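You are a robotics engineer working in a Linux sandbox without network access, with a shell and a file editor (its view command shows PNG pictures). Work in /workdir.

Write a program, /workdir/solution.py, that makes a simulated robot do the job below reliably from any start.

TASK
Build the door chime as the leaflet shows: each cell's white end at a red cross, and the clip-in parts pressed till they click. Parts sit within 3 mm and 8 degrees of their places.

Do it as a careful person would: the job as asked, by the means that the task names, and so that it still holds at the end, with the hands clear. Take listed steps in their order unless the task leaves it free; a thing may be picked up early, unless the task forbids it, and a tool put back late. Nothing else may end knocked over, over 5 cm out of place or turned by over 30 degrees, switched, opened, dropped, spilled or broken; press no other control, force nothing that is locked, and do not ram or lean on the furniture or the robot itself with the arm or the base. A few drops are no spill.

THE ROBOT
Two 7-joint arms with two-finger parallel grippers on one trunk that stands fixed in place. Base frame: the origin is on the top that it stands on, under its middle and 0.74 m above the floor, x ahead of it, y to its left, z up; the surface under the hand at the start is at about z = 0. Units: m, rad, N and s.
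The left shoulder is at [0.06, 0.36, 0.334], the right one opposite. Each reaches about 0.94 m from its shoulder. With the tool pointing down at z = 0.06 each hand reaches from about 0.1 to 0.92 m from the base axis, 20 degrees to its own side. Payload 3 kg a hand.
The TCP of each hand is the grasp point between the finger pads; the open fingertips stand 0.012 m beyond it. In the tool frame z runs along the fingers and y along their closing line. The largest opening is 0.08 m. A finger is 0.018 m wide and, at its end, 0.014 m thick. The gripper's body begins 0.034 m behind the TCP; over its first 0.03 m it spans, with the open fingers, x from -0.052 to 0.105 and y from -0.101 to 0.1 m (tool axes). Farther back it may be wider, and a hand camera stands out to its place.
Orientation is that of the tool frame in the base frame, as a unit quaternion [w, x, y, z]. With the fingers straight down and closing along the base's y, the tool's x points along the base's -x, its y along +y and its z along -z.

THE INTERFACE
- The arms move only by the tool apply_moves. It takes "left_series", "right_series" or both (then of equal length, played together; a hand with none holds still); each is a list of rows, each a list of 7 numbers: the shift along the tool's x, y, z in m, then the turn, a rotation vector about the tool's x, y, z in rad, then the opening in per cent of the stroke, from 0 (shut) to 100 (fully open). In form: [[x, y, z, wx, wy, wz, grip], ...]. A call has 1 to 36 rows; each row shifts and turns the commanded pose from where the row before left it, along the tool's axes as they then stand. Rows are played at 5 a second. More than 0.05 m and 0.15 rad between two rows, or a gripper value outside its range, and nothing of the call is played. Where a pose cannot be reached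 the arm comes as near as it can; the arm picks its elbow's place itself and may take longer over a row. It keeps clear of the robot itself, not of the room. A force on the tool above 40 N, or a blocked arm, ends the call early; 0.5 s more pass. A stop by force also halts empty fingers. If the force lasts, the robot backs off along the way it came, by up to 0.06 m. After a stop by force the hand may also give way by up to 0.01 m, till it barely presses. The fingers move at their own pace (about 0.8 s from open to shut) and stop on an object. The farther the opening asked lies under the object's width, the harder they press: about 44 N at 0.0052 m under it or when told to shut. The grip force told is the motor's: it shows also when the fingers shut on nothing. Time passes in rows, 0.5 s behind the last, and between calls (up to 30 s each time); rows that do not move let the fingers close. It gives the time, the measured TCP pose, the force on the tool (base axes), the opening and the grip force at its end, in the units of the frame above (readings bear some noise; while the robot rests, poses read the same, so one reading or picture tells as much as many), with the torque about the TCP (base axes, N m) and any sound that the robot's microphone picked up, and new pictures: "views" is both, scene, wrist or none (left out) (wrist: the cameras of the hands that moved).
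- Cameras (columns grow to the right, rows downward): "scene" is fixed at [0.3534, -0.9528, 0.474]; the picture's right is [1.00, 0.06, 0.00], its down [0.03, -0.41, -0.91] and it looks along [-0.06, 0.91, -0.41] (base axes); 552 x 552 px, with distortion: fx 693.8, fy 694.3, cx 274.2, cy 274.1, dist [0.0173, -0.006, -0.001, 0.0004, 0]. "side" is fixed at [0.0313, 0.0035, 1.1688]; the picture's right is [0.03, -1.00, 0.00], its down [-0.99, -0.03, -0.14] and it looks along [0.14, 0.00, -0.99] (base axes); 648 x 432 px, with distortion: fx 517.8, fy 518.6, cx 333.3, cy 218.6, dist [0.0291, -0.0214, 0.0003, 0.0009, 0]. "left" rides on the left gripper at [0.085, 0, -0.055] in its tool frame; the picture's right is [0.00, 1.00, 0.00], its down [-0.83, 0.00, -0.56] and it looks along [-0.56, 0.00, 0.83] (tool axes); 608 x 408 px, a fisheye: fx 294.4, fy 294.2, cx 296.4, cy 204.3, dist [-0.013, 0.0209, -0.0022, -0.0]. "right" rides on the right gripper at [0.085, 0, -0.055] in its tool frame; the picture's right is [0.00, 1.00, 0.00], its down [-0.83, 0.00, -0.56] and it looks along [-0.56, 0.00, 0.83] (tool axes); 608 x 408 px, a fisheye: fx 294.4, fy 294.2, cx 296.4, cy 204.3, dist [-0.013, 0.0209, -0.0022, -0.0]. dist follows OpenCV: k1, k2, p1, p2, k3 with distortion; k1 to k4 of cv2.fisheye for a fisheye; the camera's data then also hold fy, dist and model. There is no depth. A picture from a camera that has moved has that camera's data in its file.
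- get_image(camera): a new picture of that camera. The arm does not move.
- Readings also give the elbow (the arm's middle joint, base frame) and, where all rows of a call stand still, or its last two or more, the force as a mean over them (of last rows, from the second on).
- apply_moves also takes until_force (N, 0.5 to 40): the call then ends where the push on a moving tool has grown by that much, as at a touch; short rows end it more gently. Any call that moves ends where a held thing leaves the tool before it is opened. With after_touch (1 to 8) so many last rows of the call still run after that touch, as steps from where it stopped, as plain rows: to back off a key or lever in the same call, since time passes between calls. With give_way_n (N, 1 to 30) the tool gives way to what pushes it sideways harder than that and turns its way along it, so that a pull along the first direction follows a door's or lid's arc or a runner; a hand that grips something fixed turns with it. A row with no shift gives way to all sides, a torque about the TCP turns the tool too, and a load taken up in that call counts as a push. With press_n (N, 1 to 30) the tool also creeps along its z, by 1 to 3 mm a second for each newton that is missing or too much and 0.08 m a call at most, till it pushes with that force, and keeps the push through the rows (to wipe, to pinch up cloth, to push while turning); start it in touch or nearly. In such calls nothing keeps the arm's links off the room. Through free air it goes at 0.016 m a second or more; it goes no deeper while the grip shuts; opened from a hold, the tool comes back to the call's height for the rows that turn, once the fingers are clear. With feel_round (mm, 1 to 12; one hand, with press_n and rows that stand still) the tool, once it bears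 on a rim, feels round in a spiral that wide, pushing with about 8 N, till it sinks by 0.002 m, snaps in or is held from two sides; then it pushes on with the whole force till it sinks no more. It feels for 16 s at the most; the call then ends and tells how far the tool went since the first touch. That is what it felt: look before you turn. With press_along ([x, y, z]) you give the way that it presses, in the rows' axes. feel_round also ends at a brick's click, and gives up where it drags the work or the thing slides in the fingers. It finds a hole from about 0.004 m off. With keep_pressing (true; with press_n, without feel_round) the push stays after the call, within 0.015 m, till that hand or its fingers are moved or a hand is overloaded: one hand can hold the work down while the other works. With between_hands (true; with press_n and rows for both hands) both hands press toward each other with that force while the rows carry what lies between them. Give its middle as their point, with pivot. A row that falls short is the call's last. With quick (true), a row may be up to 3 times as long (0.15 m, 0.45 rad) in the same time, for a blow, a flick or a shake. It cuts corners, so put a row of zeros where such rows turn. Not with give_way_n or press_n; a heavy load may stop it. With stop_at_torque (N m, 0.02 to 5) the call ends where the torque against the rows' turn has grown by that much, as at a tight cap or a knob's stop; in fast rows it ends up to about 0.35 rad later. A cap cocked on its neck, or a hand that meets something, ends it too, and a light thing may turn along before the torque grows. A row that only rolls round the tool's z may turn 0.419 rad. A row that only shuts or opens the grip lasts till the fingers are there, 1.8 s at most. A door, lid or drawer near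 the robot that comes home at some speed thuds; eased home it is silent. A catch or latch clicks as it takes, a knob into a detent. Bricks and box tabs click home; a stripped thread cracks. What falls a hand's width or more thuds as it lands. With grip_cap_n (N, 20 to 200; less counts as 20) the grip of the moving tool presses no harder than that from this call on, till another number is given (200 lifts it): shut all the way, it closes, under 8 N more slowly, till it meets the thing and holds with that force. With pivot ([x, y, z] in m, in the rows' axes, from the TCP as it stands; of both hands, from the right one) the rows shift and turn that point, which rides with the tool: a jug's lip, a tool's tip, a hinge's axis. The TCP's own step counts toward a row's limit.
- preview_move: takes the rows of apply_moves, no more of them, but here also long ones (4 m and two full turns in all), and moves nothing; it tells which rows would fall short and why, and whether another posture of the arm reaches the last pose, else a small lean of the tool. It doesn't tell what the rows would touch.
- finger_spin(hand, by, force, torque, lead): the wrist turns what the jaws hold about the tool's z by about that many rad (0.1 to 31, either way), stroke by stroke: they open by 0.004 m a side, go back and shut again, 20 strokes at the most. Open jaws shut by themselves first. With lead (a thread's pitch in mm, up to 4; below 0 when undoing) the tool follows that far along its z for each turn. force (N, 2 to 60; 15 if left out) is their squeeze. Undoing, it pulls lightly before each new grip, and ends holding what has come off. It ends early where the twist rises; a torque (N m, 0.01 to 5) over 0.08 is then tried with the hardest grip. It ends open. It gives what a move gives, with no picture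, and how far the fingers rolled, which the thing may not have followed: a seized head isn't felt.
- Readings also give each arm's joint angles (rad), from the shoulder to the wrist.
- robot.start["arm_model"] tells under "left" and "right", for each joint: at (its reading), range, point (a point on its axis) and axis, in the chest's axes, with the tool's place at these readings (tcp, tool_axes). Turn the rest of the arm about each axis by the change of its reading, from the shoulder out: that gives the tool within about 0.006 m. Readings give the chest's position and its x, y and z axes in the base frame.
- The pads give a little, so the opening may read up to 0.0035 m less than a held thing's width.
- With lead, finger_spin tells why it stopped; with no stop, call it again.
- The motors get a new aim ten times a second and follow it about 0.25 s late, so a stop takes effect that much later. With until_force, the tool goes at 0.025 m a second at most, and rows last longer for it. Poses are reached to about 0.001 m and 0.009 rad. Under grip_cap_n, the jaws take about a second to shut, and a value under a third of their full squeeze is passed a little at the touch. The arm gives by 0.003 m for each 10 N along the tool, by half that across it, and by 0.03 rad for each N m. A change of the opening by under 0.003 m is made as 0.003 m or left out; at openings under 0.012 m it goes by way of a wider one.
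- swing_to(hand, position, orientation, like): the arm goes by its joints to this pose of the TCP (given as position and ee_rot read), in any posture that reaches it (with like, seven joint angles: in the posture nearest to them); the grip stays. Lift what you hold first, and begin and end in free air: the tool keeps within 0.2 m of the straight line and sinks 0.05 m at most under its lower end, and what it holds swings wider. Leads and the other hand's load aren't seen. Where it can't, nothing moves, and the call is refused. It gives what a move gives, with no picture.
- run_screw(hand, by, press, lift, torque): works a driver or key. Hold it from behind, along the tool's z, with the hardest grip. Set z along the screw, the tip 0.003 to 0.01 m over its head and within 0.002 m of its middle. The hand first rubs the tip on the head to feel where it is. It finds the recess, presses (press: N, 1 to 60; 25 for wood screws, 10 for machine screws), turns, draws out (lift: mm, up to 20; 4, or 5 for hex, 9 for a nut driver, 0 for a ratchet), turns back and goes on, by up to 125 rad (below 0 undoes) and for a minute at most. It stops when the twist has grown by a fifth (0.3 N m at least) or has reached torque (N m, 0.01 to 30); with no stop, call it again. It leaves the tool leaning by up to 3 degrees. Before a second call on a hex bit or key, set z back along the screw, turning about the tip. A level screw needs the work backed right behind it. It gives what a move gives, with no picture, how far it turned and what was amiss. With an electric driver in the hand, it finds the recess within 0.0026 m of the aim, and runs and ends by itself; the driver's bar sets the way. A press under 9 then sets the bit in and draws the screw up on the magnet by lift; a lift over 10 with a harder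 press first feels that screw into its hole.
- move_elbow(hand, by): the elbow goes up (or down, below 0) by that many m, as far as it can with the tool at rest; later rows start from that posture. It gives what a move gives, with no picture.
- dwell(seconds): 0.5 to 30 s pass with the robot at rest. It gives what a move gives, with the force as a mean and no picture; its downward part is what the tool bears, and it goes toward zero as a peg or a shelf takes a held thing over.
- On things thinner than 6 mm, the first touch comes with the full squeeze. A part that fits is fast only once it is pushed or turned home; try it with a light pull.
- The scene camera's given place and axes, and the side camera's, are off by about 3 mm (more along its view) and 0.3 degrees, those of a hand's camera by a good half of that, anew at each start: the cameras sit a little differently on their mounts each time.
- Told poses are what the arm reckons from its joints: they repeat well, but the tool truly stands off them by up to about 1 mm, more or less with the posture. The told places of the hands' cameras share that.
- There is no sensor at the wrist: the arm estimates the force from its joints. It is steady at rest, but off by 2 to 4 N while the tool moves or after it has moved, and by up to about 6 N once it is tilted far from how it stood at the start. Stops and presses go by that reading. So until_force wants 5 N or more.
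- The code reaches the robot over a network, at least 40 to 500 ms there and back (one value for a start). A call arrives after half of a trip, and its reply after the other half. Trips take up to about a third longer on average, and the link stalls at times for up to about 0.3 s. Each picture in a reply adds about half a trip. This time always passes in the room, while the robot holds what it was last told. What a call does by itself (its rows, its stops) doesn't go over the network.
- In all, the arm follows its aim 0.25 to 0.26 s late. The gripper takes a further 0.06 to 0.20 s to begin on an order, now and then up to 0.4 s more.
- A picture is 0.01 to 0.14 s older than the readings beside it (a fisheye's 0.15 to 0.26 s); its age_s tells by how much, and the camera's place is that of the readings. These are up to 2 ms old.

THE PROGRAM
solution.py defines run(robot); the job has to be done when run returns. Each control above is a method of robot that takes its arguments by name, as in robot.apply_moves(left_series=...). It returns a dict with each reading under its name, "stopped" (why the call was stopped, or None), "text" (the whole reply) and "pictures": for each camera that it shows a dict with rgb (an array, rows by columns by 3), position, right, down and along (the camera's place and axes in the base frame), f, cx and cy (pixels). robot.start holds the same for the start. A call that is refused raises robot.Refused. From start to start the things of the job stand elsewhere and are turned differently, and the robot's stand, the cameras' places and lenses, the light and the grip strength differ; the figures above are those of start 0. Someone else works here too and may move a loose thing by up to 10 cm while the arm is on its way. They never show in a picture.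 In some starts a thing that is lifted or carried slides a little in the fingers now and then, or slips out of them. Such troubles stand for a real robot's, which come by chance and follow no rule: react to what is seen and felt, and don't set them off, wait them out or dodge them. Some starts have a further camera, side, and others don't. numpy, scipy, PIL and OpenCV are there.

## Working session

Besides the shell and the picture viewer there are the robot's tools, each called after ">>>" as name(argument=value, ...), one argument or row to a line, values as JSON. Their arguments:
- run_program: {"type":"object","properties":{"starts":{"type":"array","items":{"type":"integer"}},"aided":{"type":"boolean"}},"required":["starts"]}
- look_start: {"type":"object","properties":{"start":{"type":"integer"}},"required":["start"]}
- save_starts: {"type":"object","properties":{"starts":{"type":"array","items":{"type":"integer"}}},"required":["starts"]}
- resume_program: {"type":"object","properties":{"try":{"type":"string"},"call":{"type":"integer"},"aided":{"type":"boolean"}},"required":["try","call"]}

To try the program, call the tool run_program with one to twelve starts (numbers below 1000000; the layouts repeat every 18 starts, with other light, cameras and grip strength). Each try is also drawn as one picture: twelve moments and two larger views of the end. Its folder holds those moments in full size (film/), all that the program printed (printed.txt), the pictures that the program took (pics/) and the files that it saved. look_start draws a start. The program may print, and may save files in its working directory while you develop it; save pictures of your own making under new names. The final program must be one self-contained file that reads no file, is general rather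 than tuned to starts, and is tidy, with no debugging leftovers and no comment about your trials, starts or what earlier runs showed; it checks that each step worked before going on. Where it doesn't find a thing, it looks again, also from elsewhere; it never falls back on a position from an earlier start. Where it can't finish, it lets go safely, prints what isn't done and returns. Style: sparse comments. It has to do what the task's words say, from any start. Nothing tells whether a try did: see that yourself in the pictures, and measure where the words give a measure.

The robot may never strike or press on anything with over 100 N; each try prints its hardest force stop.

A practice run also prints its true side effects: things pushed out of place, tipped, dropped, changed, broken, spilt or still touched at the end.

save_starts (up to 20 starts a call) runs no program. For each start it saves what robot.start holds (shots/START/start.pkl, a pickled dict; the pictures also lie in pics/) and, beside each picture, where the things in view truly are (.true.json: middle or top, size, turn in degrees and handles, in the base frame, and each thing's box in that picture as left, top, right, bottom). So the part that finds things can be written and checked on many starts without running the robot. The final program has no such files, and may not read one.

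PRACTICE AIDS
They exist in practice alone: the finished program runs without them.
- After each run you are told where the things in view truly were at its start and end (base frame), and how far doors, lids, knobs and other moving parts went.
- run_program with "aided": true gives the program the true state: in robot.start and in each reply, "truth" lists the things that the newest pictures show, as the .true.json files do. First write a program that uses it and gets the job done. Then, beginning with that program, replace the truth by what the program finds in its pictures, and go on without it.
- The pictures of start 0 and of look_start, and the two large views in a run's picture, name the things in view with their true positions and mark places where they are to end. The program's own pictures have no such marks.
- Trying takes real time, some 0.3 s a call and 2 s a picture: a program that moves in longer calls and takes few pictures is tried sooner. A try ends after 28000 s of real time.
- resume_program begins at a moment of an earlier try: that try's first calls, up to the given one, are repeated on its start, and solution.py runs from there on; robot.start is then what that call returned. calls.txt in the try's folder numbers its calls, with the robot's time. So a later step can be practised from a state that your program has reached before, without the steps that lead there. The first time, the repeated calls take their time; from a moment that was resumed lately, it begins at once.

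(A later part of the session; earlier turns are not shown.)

View /workdir/v/a.png

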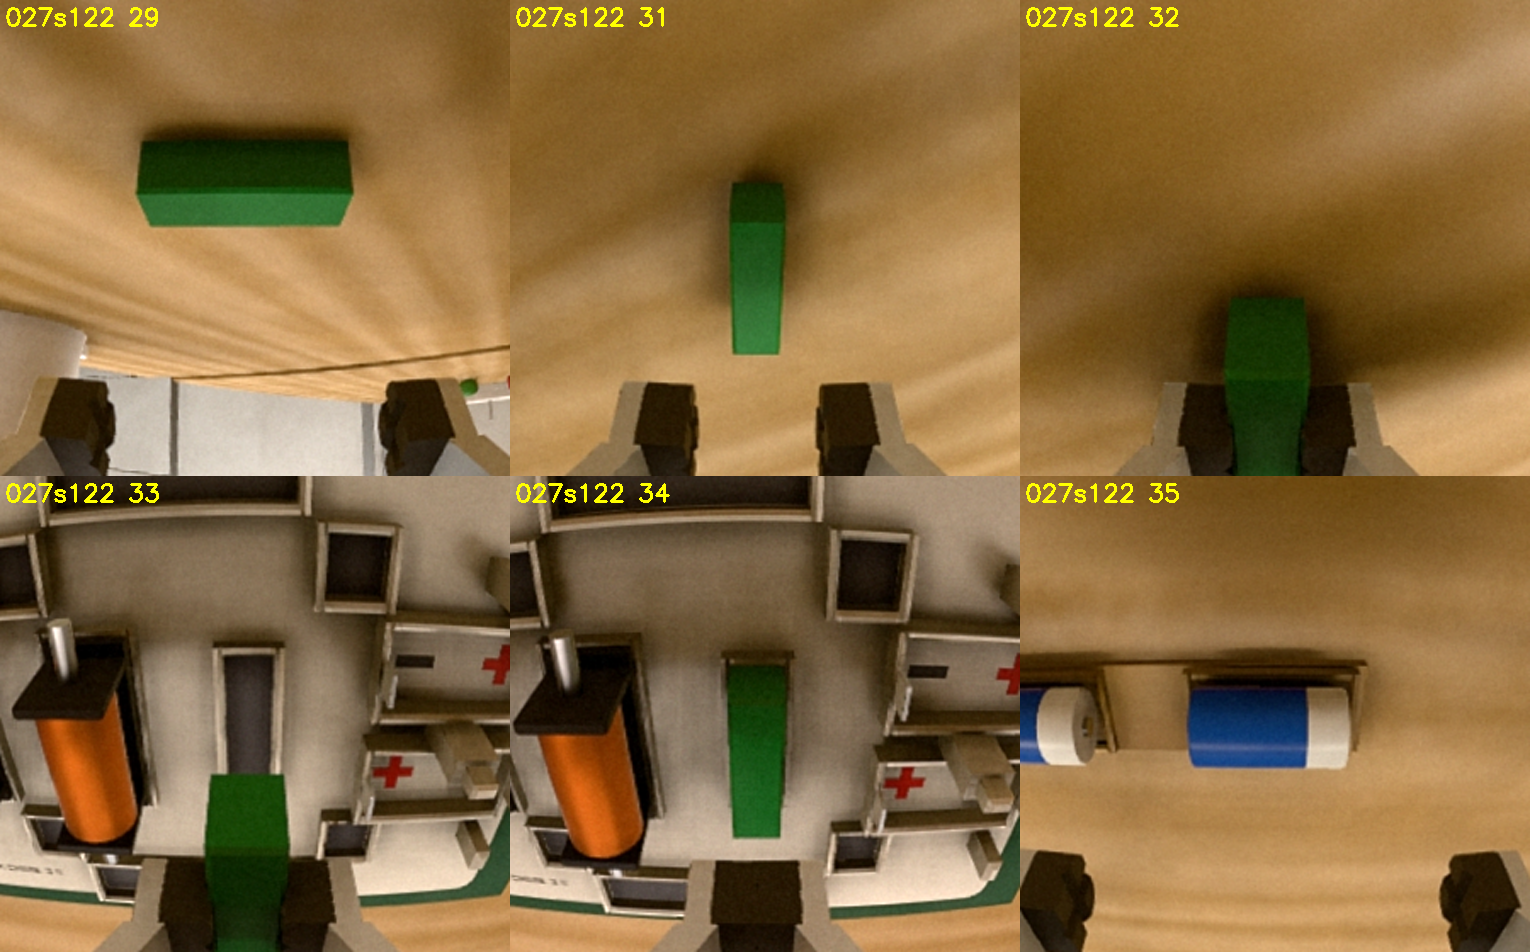

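```bash
cd /workdir && export OMP_NUM_THREADS=1 && cat src/c_view.py src/c_wfind.py; for r in 025_start103 025_start104 027_start119 027_start121; do echo == $r; grep -B1 -E "inspect terminal|move terminal" runs/$r/log.txt | cut -c1-150; done
```

```text
# ---------------------------------------------------------------- pictures

FIXED = 1e-6
STRICT, LENIENT = 0.3, 0.55


def tone(colours):
    """Log colour with the brightness played down, so that shade counts less than paint."""
    logs = np.log(np.maximum(colours, 0) + 14)
    return logs - 0.55 * logs.mean(-1, keepdims=True)


def paint_cost(colours, paint):
    """How unlike the paint the colours are, allowing for any shade from a bright top to a dim side."""
    top, side = tone(SHADES[paint, 0]), tone(SHADES[paint, 1])
    away, run = tone(colours) - top, side - top
    share = np.clip(np.sum(away * run, -1) / (np.sum(run ** 2, -1) + 1e-9), -0.4, 1.4)
    return np.where(paint == UNKNOWN, 0.3, np.linalg.norm(away - share[..., None] * run, axis=-1))


@functools.cache
def paint_table(tolerance):
    """The likeliest paint for each colour, in steps of four; unknown if none comes that close."""
    colours = np.indices((64, 64, 64)).transpose(1, 2, 3, 0) * 4 + 1.5
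    costs = [np.full(colours.shape[:3], tolerance)] + [paint_cost(colours, paint) for paint in range(1, len(PAINTS))]
    return np.argmin(costs, 0).astype(np.uint8)


def balanced(image):
    red, green, blue = np.log(image[::4, ::4].reshape(-1, 3) + 1).T
    wood = (green > 3.8) & (np.abs(red - green - 0.27) < 0.2) & (np.abs(green - blue - 0.5) < 0.25)
    if wood.sum() < 200:
        return image
    return image * (SHADES[WOOD, 0] / np.median(image[::4, ::4].reshape(-1, 3)[wood], 0)).astype(np.float32)


class View:
    """One picture from a hand's fisheye camera."""

    def __init__(self, picture, tool, opening, mount):
        self.image = balanced(picture["rgb"].astype(np.float32))
        self.focal = np.array([picture["f"], picture["fy"]])
        self.centre = np.array([picture["cx"], picture["cy"]])
        self.dist = np.array(picture["dist"], float)
        self.tool, self.hand, self.mount = tool, hand_shape(opening), mount

    @property
    def pose(self):
        return self.tool @ self.mount

    def levels(self):
        return tuple(np.clip(cv2.GaussianBlur(self.image, (0, 0), 0.8), 0, 255).astype(int).transpose(2, 0, 1) // 4)

    def paints(self, tolerance=STRICT):
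        """The paint that each pixel seems to have."""
        return paint_table(tolerance)[self.levels]

    def wood(self):
        red, green, blue = np.log(cv2.GaussianBlur(self.image, (0, 0), 0.8) + 1).transpose(2, 0, 1)
        wood = (np.abs(red - green - 0.29) < 0.14) & (np.abs(green - blue + 0.4 * green - 2.5) < 0.21)
        return cv2.morphologyEx(wood.astype(np.float32), cv2.MORPH_OPEN, np.ones((5, 5), np.uint8))

    def expected(self, scene):
        """The paint that the scene would show at each pixel."""
        height, width = self.image.shape[:2]
        pixels = np.stack(np.meshgrid(np.arange(1, width, 4) + 0.5, np.arange(1, height, 4) + 0.5), -1)
        paints = self.render(self.rays(pixels.reshape(-1, 2)), scene)[1].reshape(pixels.shape[:2]) * self.covers(pixels)
        return cv2.resize(paints.astype(np.uint8), (width, height), interpolation=cv2.INTER_NEAREST)

    def bend(self, angle):
        return angle * np.polyval(np.r_[self.dist[::-1], 1], angle ** 2)

    def project(self, points):
        local = apply(inverse(self.pose), points)
        radius = np.linalg.norm(local[..., :2], axis=-1) + 1e-12
        scale = self.bend(np.arctan2(radius, local[..., 2])) / radius
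        return self.centre + self.focal * local[..., :2] * scale[..., None]

    def rays(self, pixels):
        flat = (pixels - self.centre) / self.focal
        radius = np.linalg.norm(flat, axis=-1) + 1e-12
        angle = radius.copy()
        for _ in range(4):
            angle -= self.bend(angle) - radius
        return np.concatenate([flat * (np.sin(angle) / radius)[..., None], np.cos(angle)[..., None]], -1) @ self.pose[:3, :3].T

    def covers(self, pixels, border=3):
        size = np.array(self.image.shape[1::-1])
        return (np.all((pixels > border) & (pixels < size - 1 - border), -1)
                & (np.linalg.norm((pixels - self.centre) / self.focal, axis=-1) < 1.0))

    def sample(self, pixels, image=None):
        grid = pixels.astype(np.float32).reshape(len(pixels), -1, 2)
        colours = cv2.remap(self.image if image is None else image, grid, None, cv2.INTER_CUBIC, borderMode=cv2.BORDER_REPLICATE)
        return colours.reshape(*pixels.shape[:-1], -1)

    def render(self, rays, scene):
        """Depth, paint and colour of what each ray meets: the table, the hand, or one of the scene's (shape, pose)."""
        origin = self.pose[:3, 3]
        depth = origin[2] / np.maximum(-rays[:, 2], 1e-6)
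        paint, rise = np.where(depth < 1.0, WOOD, UNKNOWN), np.ones(len(rays))
        for shape, pose in scene + [(self.hand, self.tool)]:
            reach, face = shape.cast(apply(inverse(pose), origin), rays @ pose[:3, :3])
            nearer = reach < depth + 8 * MM * (paint == WOOD)
            depth[nearer], paint[nearer], rise[nearer] = reach[nearer], shape.paint[face[nearer]], shape.planes[face[nearer], :3] @ pose[2, :3]
        return depth, paint, shaded(paint, rise)

    def render_over(self, rays, shape, pose, behind):
        """Draws one more shape into a rendering; also tells which rays meet it."""
        depth, paint, colour = behind
        reach, face = shape.cast(apply(inverse(pose), self.pose[:3, 3]), rays @ pose[:3, :3])
        met = reach < depth + np.where(paint == UNKNOWN, 0, 4 * MM)
        own = shaded(shape.paint[face], shape.planes[face, :3] @ pose[2, :3])
        return np.where(met, reach, np.inf), np.where(met, shape.paint[face], paint), np.where(met[:, None], own, colour), met


def shaded(paint, rise):
    return SHADES[paint, 1] + (SHADES[paint, 0] - SHADES[paint, 1]) * np.clip(rise, 0, 1)[:, None]


class Outline:
    """The edges of a shape that a view should show, and where the picture has them."""

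    def __init__(self, view, shape, pose, others, spacing=4.0):
        self.view = view
        origin = view.pose[:3, 3]
        pixel = np.linalg.norm(apply(pose, shape.middle) - origin) / view.focal[0]
        points, runs = shape.edge_points(spacing * pixel)
        keep = view.covers(view.project(apply(pose, points)), 6)
        points, runs = points[keep], runs[keep]
        rays = apply(pose, points) - origin
        across = unit(np.cross(runs @ pose[:3, :3].T, rays))
        behind = view.render(unit(rays), others)
        sides = [view.render_over(unit(rays + across * side * 2e-5), shape, pose, behind) for side in (1, -1)]
        (depth_a, paint_a, colour_a, met_a), (depth_b, paint_b, colour_b, met_b) = sides
        inward = across @ pose[:3, :3] * (1.0 * met_a - met_b)[:, None]
        points = points + inward * shape.bevel * np.median(np.abs(inward), 1, keepdims=True)
        contrast = tone(colour_a) - tone(colour_b)
        keep = np.abs(np.minimum(depth_a, depth_b) - np.linalg.norm(rays, axis=1)) < 1.2 * MM
        keep &= (np.linalg.norm(contrast, axis=1) > 0.2) & (paint_a != UNKNOWN) & (paint_b != UNKNOWN)
        self.points, self.fold, self.contrast = points[keep], (paint_a == paint_b)[keep], unit(contrast[keep])
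        self.own_side, self.own_paint = met_a[keep], np.where(met_a, paint_a, paint_b)[keep]
        here = apply(pose, self.points)
        run = unit(view.project(here + runs[keep] @ pose[:3, :3].T * 1e-4) - view.project(here))
        self.normals = run[:, ::-1] * [1, -1]
        self.normals *= np.sign(np.sum(self.normals * (view.project(here + across[keep] * 1e-4) - view.project(here)), 1))[:, None]

    def search(self, pose, reach):
        """Looks along each normal, up to reach pixels, for the strongest step of the expected kind."""
        start = self.view.project(apply(pose, self.points))
        self.found, self.strength = start, np.zeros(len(start))
        if not len(start):
            return
        offsets = np.arange(-reach - 2.5, reach + 2.6, 0.5)
        line = start[:, None] + self.normals[:, None] * offsets[:, None]
        run = self.normals[:, None, ::-1] * [1, -1]
        colours = sum(self.view.sample(line + run * side) for side in (-1, 0, 1)) / 3
        inside = np.where(self.own_side[:, None, None], colours[:, 8:], colours[:, :-8])
        offsets, tones, colours = offsets[4:-4], tone(colours), colours[:, 2:-2]
        change, broad = tones[:, 6:-2] - tones[:, 2:-6], tones[:, 8:] - tones[:, :-8]
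        likeness = np.clip(np.einsum("snkc,nc->snk", unit(np.array([change, broad])), self.contrast).max(0) * 2, 0, 1)
        likeness *= np.clip(2 - paint_cost(inside, self.own_paint[:, None]) / 0.35, 0, 1)
        light = 130 * (np.maximum(colours, 0) / 130) ** 1.5
        slope = np.linalg.norm(light[:, 4:] - light[:, :-4], axis=2)
        middle = slope[:, 1:-1]
        peak = (middle >= slope[:, :-2]) & (middle > slope[:, 2:])
        worth = peak * np.sqrt(middle * np.linalg.norm(change, axis=2)[:, 1:-1]) * likeness[:, 1:-1]
        best = np.argmax(worth * np.exp(-0.5 * (offsets[1:-1] / reach) ** 2), 1)
        rows = np.arange(len(best))
        before, top, after = (slope[rows, best + k] for k in range(3))
        offset = offsets[best + 1] + 0.25 * (after - before) / np.maximum(2 * top - before - after, 1e-6) * (worth[rows, best] > 0)
        self.found = start + self.normals * offset[:, None]
        self.strength = np.clip((worth[rows, best] - 0.4) / 1.6, 0, 1) * np.where(self.fold, 0.5, 1)

    def misfit(self, pose):
        return np.sum((self.view.project(apply(pose, self.points)) - self.found) * self.normals, 1)


def robust_step(misfits, count, weights, scale, pull, sigma):
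    """One Gauss-Newton step for misfits(step) in pixels; pull +- sigma is what the step should be otherwise."""
    now = misfits(np.zeros(count))
    slopes = np.stack([(misfits(step) - now) / 1e-5 for step in np.eye(count) * 1e-5], 1)
    step = np.zeros(count)
    for _ in range(4):
        weight = weights / (1 + ((now + slopes @ step) / scale) ** 2) ** 2 / scale ** 2
        normal = slopes.T @ (slopes * weight[:, None]) + np.diag(sigma ** -2.0)
        step = np.linalg.solve(normal, pull / sigma ** 2 - slopes.T @ (weight * now))
    return step


def outlines_of(views, pieces, pose, others):
    """The outlines of a thing made of (shape, seat) pieces, with their points in the thing's own frame."""
    placed = [(shape, pose @ seat) for shape, seat in pieces]
    for view, (index, (shape, seat)) in itertools.product(views, enumerate(pieces)):
        outline = Outline(view, *placed[index], others + placed[:index] + placed[index + 1:])
        outline.points = apply(seat, outline.points)
        yield outline


def fit(views, shape, pose, others, sigma, reaches=(6, 3, 2), axes=np.eye(3), riders=()):
    """Refines a pose on the pictures' edges. sigma: how far it may shift along and turn about the given axes.

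    Returns the pose, and the share of the expected edges that the pictures show."""
    start, basis, sigma = pose, np.kron(np.eye(2), axes), np.array(sigma, float)
    for reach in reaches:
        outlines = list(outlines_of(views, [(shape, np.eye(4)), *riders], pose, others))
        for _ in range(2):
            for outline in outlines:
                outline.search(pose, reach)
            weights = np.concatenate([outline.strength for outline in outlines])
            if len(weights) < 8:
                return pose, 0.0

            def misfits(step):
                return np.concatenate([outline.misfit(nudged(pose, basis @ step)) for outline in outlines])
            pull = basis.T @ step_between(pose, start)
            pose = nudged(pose, basis @ robust_step(misfits, 6, weights, reach / 2, pull, sigma))
    plain = ~np.concatenate([outline.fold for outline in outlines])
    shown = (np.abs(misfits(np.zeros(6))) < 1) * np.minimum(2 * weights, 1)
    return pose, float(shown[plain].sum() / max(plain.sum(), 8))


def calibrate(views, plate, others):
    """Fits the camera's place on its hand, and the plate's place and turn, to views of the plate from several sides."""
    mount, moved = views[0].mount, np.zeros(9)
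    sigma = np.array([5 * MM, 5 * MM, FIXED, FIXED, FIXED, 0.05] + 3 * [2 * MM])

    def misfits(step):
        for view in views:
            view.mount = shifted(mount, (moved + step)[6:])
        return np.concatenate([outline.misfit(nudged(plate, (moved + step)[:6])) for outline in outlines])

    for reach in (8, 5, 3, 2):
        outlines = [Outline(view, PLATE, nudged(plate, moved[:6]), others, 8.0) for view in views]
        for outline in outlines:
            outline.search(nudged(plate, moved[:6]), reach)
        moved = moved + robust_step(misfits, 9, np.concatenate([outline.strength for outline in outlines]), reach / 2, -moved, sigma)
        misfits(np.zeros(9))
    return views[0].mount, nudged(plate, moved[:6])


# ---------------------------------------------------------------- finding things

ON_TABLE = (8 * MM, 8 * MM, FIXED, FIXED, FIXED, 0.2)
ASKEW = (8 * MM, 8 * MM, 6 * MM, 0.3, 0.3, 0.3)


def blobs(view, kind, expected, paints, tolerance):
    """How far off, and where, a view has patches of those paints, of the size of such a part, that are not expected there."""
    accounted = cv2.dilate(np.isin(expected, (UNKNOWN, *paints)).astype(np.uint8), np.ones((5, 5), np.uint8))
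    mask = np.isin(view.paints(tolerance), paints) & (accounted == 0)
    mask = cv2.morphologyEx(mask.astype(np.uint8), cv2.MORPH_OPEN, np.ones((3, 3), np.uint8))
    _, _, stats, centres = cv2.connectedComponentsWithStats(mask)
    places = []
    for area, ray in zip(stats[1:, cv2.CC_STAT_AREA], view.rays(centres[1:])):
        distance = (view.pose[2, 3] - 0.015) / max(-ray[2], 1e-3)
        faces = 4 * kind.body.prod() / kind.body
        if distance < 0.65 and max(faces.min() / 4, faces.max() / 25) < area * (distance / view.focal[0]) ** 2 < 2.5 * faces.sum():
            places.append((distance, view.pose[:3, 3] + ray * distance))
    return places


class Patch:
    """A square of a view around a place, against which poses of a part are scored."""
    SIZE = 64

    def __init__(self, view, kind, place, others):
        self.view, self.kind = view, kind
        sight = place - view.pose[:3, 3]
        across = unit(np.cross(sight, view.pose[:3, 1]))
        self.steps = np.array([across, np.cross(unit(sight), across)]) * (2.6 * kind.shape.radius + 0.016) / self.SIZE
        self.rays = unit(sight + (np.indices((self.SIZE, self.SIZE)).reshape(2, -1).T - self.SIZE / 2) @ self.steps)
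        self.behind = view.render(self.rays, others)
        pixels = view.project(view.pose[:3, 3] + self.rays)
        colours = view.sample(pixels)
        self.seen = view.covers(pixels) & (self.behind[1] != UNKNOWN)
        cost = paint_cost(colours, self.behind[1])
        plain = self.seen & (cost < 0.12)
        light = np.median(colours[plain].sum(1) / self.behind[2][plain].sum(1)) if plain.sum() > 200 else 1.0
        self.tones = tone(colours / np.clip(light, 0.6, 1.3))
        self.background = np.minimum(cost, 0.4)

    def gains(self, colour):
        """For each pixel, how much better that colour explains it than what lies behind the part."""
        return self.seen * (self.background - np.minimum(np.linalg.norm(self.tones - tone(colour), axis=-1), 0.45) + 0.1)

    def gain(self, pose):
        """The summed gain of the part in that pose, and the area that it covers (square m)."""
        _, _, colour, met = self.view.render_over(self.rays, self.kind.shape, pose, self.behind)
        return np.array([self.gains(colour)[met].sum(), self.seen[met].sum()]) * np.sum(self.steps[0] ** 2)

    def slide(self, poses):
        """Shifts each pose level to where it explains the most; returns the gains and the shifted poses."""
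        shape, origin, size = self.kind.shape, self.view.pose[:3, 3], self.SIZE
        paints, rises = np.repeat(np.unique(shape.paint), 3), np.tile([0, 0.5, 1], len(np.unique(shape.paint)))
        spectra = np.fft.rfft2(self.gains(shaded(paints, rises)[:, None]).reshape(-1, size, size))
        shifts = (np.indices((size, size)).reshape(2, -1).T + size // 2) % size - size // 2
        found = []
        for pose in poses:
            depth, face = shape.cast(apply(inverse(pose), origin), self.rays @ pose[:3, :3])
            rise = np.round(2 * np.clip(shape.planes[face, :3] @ pose[2, :3], 0, 1)) / 2
            masks = np.isfinite(depth) & (shape.paint[face] == paints[:, None]) & (rise == rises[:, None])
            gains = np.fft.irfft2((spectra * np.fft.rfft2(masks.reshape(-1, size, size)).conj()).sum(0)).ravel()
            best = np.argmax(np.where(np.linalg.norm(shifts, axis=1) < size / 4, gains, -np.inf))
            sight = apply(pose, self.kind.centre) - origin
            moved = sight + shifts[best] @ self.steps
            found.append((gains[best], shifted(pose, moved * sight[2] / moved[2] - sight)))
        return found


class Sighting:
    """A fitted pose of a part. worth: colour evidence; quality: share of edges found; lead: its lead over other poses."""

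    def __init__(self, kind, pose, patches, others, sigma):
        self.kind, self.sigma = kind, sigma
        self.pose, self.quality = fit([patch.view for patch in patches], kind.shape, pose, others, sigma, (5, 3, 2))
        gain, area = sum(patch.gain(self.pose) for patch in patches)
        self.match, self.lead = gain / max(area, 1e-9), 1.0
        self.worth = gain * (1 + self.quality) * (0.9 if sigma is ASKEW else 1)

    def good(self):
        return self.quality > 0.5 and self.match > (0.05 if self.quality > 0.7 else 0.12)


def turn_between(kind, first, second):
    """The least turn between two poses of a part, leaving out what its symmetry hides."""
    if kind is CELL:
        return np.arccos(np.clip(first[:3, 0] @ second[:3, 0], -1, 1))
    if kind in (STRAP, SHORT_BAR, LONG_BAR):
        return np.arccos(np.clip(np.abs(np.sum(first[:3, :3] * second[:3, :3], 0)).min(), 0, 1))
    return min(gap(first @ twin, second)[1] for twin in kind.twins)


def identify(views, kind, place, others, floor=0.0, sigma=ON_TABLE, before=None):
    """Tries every way in which the part can lie where the last view shows that place. A tie goes to how it lay before."""
    def at(height):
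        sight = place - views[-1].pose[:3, 3]
        return place + sight * (floor + height - place[2]) / sight[2]
    patches = [Patch(view, kind, at(0.015), others) for view in views]
    guesses = []
    for up in kind.rests:
        found = patches[-1].slide([kind.resting(up, yaw, at(kind.body @ np.abs(up)), floor) for yaw in np.arange(0, 360, 10) * DEG])
        gains = np.array([gain for gain, _ in found])
        guesses += [found[peak] for peak in np.flatnonzero((gains >= np.roll(gains, 1)) & (gains > np.roll(gains, -1)))]
    guesses.sort(key=lambda guess: -guess[0])
    sightings = []
    for gain, pose in guesses:
        if len(sightings) < 8 and gain > 0.6 * guesses[0][0] and all(turn_between(kind, pose, s.pose) > 0.3 for s in sightings):
            sightings.append(Sighting(kind, pose, patches, others, sigma))
    if not sightings:
        return None
    for sighting in sightings:
        sighting.worth *= 1.03 if before is not None and sighting.pose[2, :3] @ before[2, :3] > 0.9 else 1
    best = max(sightings, key=lambda sighting: sighting.worth)
    rivals = [sighting.worth for sighting in sightings if turn_between(kind, sighting.pose, best.pose) > 0.5]
    best.lead = 1 - max(rivals, default=0) / max(best.worth, 1e-9)
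    return best
== 025_start103
 219.3   [v028] right real 811 cpu 42
 219.3 inspect terminal block <terminal block (1 0 0) 1 0.159 0.0112 False>
 227.0   [v029] right real 829 cpu 43
 227.0 inspect terminal block <terminal block (1 0 0) 0.916 0.131 0.00864 False>
 233.1   [v030] right real 844 cpu 43
 233.1 inspect terminal block <terminal block (1 0 0) 0.857 0.153 0.0229 False>
 233.1 move terminal block right (377.9 -412.0 7.0 mm) (1 0 0) -> (380.5 -645.5 7.0 mm) (1 0 0) False False
--
 257.4 put [-0.2 -0.1 1.8 mm | -0.3 0.2 -0.3 deg]
 259.4 move terminal block right (389.8 -640.1 7.0 mm) (1 0 0) -> (390.0 -640.0 0.0 mm) (0 0 1) False False
--
 275.7 put [-0.1 -0.5 2.0 mm | -0.2 0.1 -0.0 deg]
 277.4 move terminal block right (389.9 -640.5 11.0 mm) (0 0 1) -> (345.2 -98.5 7.0 mm) (0 0 1) True False
== 025_start104
 217.3   [v026] left real 870 cpu 45
 217.3 inspect terminal block <terminal block (1 0 0) 0.895 0.123 0.0597 False>
 217.3 move terminal block left (154.5 -90.0 7.0 mm) (1 0 0) -> (324.5 -249.5 7.0 mm) (1 0 0) False False
--
 233.3 put [0.2 0.0 0.0 mm | -0.3 -0.1 -0.3 deg]
 234.9 move terminal block right (330.2 -240.0 7.0 mm) (1 0 0) -> (470.0 -460.0 0.0 mm) (0 0 1) False False
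--
 273.1 put [1.0 0.1 1.9 mm | -0.1 0.2 -0.2 deg]
 274.7 move terminal block right (471.0 -459.9 11.0 mm) (0 0 1) -> (345.3 1.3 7.0 mm) (0 0 1) True False
== 027_start119
 274.3   [v030] right real 941 cpu 51
 274.3 inspect terminal block <terminal block (1 0 0) 0.979 0.179 0.0437 False>
 274.3 move terminal block right (533.3 -288.6 7.0 mm) (1 0 0) -> (400.5 -605.5 7.0 mm) (1 0 0) False False
--
 297.3 put [-0.1 0.3 0.3 mm | 0.2 -0.1 -0.1 deg]
 299.2 move terminal block right (409.9 -599.7 7.0 mm) (1 0 0) -> (410.0 -600.0 -0.0 mm) (0 0 1) False False
--
 327.2 put [-0.3 0.3 1.8 mm | 0.3 -0.2 0.1 deg]
 329.6 move terminal block right (409.8 -599.6 11.0 mm) (0 0 1) -> (346.0 -149.6 7.0 mm) (0 0 1) True False
== 027_start121
 486.9   [v045] right real 1901 cpu 366
 486.9 inspect terminal block <terminal block (1 0 0) 0.997 0.213 0.0276 False>
 504.4   [v046] right real 1951 cpu 367
 504.4 inspect terminal block <terminal block (1 0 0) 0.929 0.184 0.00565 False>
 510.9   [v047] right real 1971 cpu 368
 510.9 inspect terminal block <terminal block (1 0 0) 0.93 0.203 0.0244 False>
 510.9 move terminal block right (377.9 -412.7 7.0 mm) (1 0 0) -> (380.5 -634.5 7.0 mm) (1 0 0) False False
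--
 533.1 put [-0.1 0.5 0.6 mm | -0.1 -0.3 0.2 deg]
 535.1 move terminal block right (389.9 -639.5 7.0 mm) (1 0 0) -> (390.0 -640.0 0.0 mm) (0 0 1) False False
--
 552.4 put [0.7 0.5 1.9 mm | 0.1 -0.1 -0.1 deg]
 554.2 move terminal block right (390.7 -639.5 11.0 mm) (0 0 1) -> (344.6 -99.4 7.0 mm) (0 0 1) True False
```

```bash
cd /workdir && export OMP_NUM_THREADS=1 && cat dev.py && cat > tcrop.py <<'E'
from dev import *
import sys
def crop(run,f,name='terminal block',size=110,scale=3):
    p=f'runs/{run.replace("s","_start")}/v{int(f):03d}.pkl'
    v=loadv(p); d=pickle.load(open(p,'rb'))
    poses=[q for n,q in d['loose'] if n==name]
    if not poses:
        d2=pickle.load(open(f'runs/{run.replace("s","_start")}/v{int(f)+1:03d}.pkl','rb')); poses=[q for n,q in d2['loose'] if n==name]
    c=v.project(apply(poses[0],TERMINAL.centre)[None])[0]
    im=cv2.getRectSubPix(np.ascontiguousarray(d['image'][:,:,::-1]),(size,size),tuple(map(float,c)))
    im=cv2.resize(im,None,fx=scale,fy=scale,interpolation=cv2.INTER_CUBIC); cv2.putText(im,f'{run} {f}',(5,20),0,.6,(0,255,255),2); return im
if __name__=='__main__':
    ims=[crop(a.split(':')[0],f) for a in sys.argv[1:] for f in a.split(':')[1].split(',')]
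    while len(ims)%5: ims.append(ims[0]*0)
    cv2.imwrite('v/a.png',np.vstack([np.hstack(ims[i:i+5]) for i in range(0,len(ims),5)]))
E
python tcrop.py 025s103:28,29,30,31 025s104:26,27 027s119:30,31,35 027s121:45,46,47,52 027s122:26,27
```

```text
import glob,os,pickle,sys
_g={}
def load_src(parts='abcdefghijkl'):
    code=''.join(open(f).read() for f in sorted(glob.glob('/workdir/src/*.py')) if os.path.basename(f)[0] in parts)
    open('/tmp/S.py','w').write(code)
    sys.path.insert(0,'/tmp'); sys.dont_write_bytecode=True
    import S; return S
S=load_src()
globals().update({k:v for k,v in vars(S).items() if not k.startswith('__')})
def pic(f):
    d=pickle.load(open(f,'rb')); return list(d['pictures'].values())[0]
def save(f,im): cv2.imwrite(f,np.ascontiguousarray(np.clip(im,0,255).astype(np.uint8)[...,::-1]))
def draw(view,items,k=3,centre=None,size=(200,150),gamma=0.8,raw=False):
    """items: (outline,pose)"""
    if centre is None: x0,y0,size=0,0,view.image.shape[1::-1]
    else: x0,y0=int(centre[0]-size[0]/2),int(centre[1]-size[1]/2)
    M=np.array([[k,0,-x0*k+(k-1)/2],[0,k,-y0*k+(k-1)/2]],float)
    im=cv2.warpAffine(view.image,M,(int(size[0]*k),int(size[1]*k)),flags=cv2.INTER_CUBIC)
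    im=(255*(np.clip(im,0,255)/255)**gamma).astype(np.uint8)
    for o,pose in items:
        p=view.project(apply(pose,o.points))@M[:,:2].T+M[:,2]
        ok=np.ones(len(p),bool) if raw else (np.abs(o.misfit(pose))<1)&(o.strength>0.2)
        for q,g in zip(p,ok): cv2.circle(im,(int(q[0]*16),int(q[1]*16)),14,(0,255,255) if g else (255,0,255),-1,cv2.LINE_AA,4)
    return im
def grid(ims,n):
    ims=list(ims)
    while len(ims)%n: ims.append(ims[0]*0)
    return np.vstack([np.hstack(ims[i:i+n]) for i in range(0,len(ims),n)])
np.set_printoptions(precision=2,suppress=True,linewidth=160)
def loadv(f):
    d=pickle.load(open(f,'rb')); v=View.__new__(View); v.image=d['image'].astype(np.float32)
    for k in ('focal','centre','dist','tool','mount'): setattr(v,k,d[k])
    v.hand=hand_shape(d['width']); v.d=d; return v
KINDS={k.name:k for k in KIT}
def scene_of(v,skip=None):
    d=v.d; L=[(PLATE,d['plate'])]+[(KINDS[n].shape,d['plate']@s) for n,s in d['seated']]+[(KINDS[n].shape,p) for i,(n,p) in enumerate(d['loose']) if i!=skip]
    return L
def overlay(v,shape,poses,others,k=4,size=(130,110)):
    c=v.project(apply(poses[0],shape.middle)); out=[draw(v,[],k,c,size,0.6)]
    for p in poses:
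        o=Outline(v,shape,p,others,3.0); o.search(p,2); out.append(draw(v,[(o,p)],k,c,size,0.6))
    return out
def mm(s): return '[%s | %s]'%(' '.join('%5.1f'%x for x in s[:3]*1e3),' '.join('%5.1f'%x for x in s[3:]/DEG))
```

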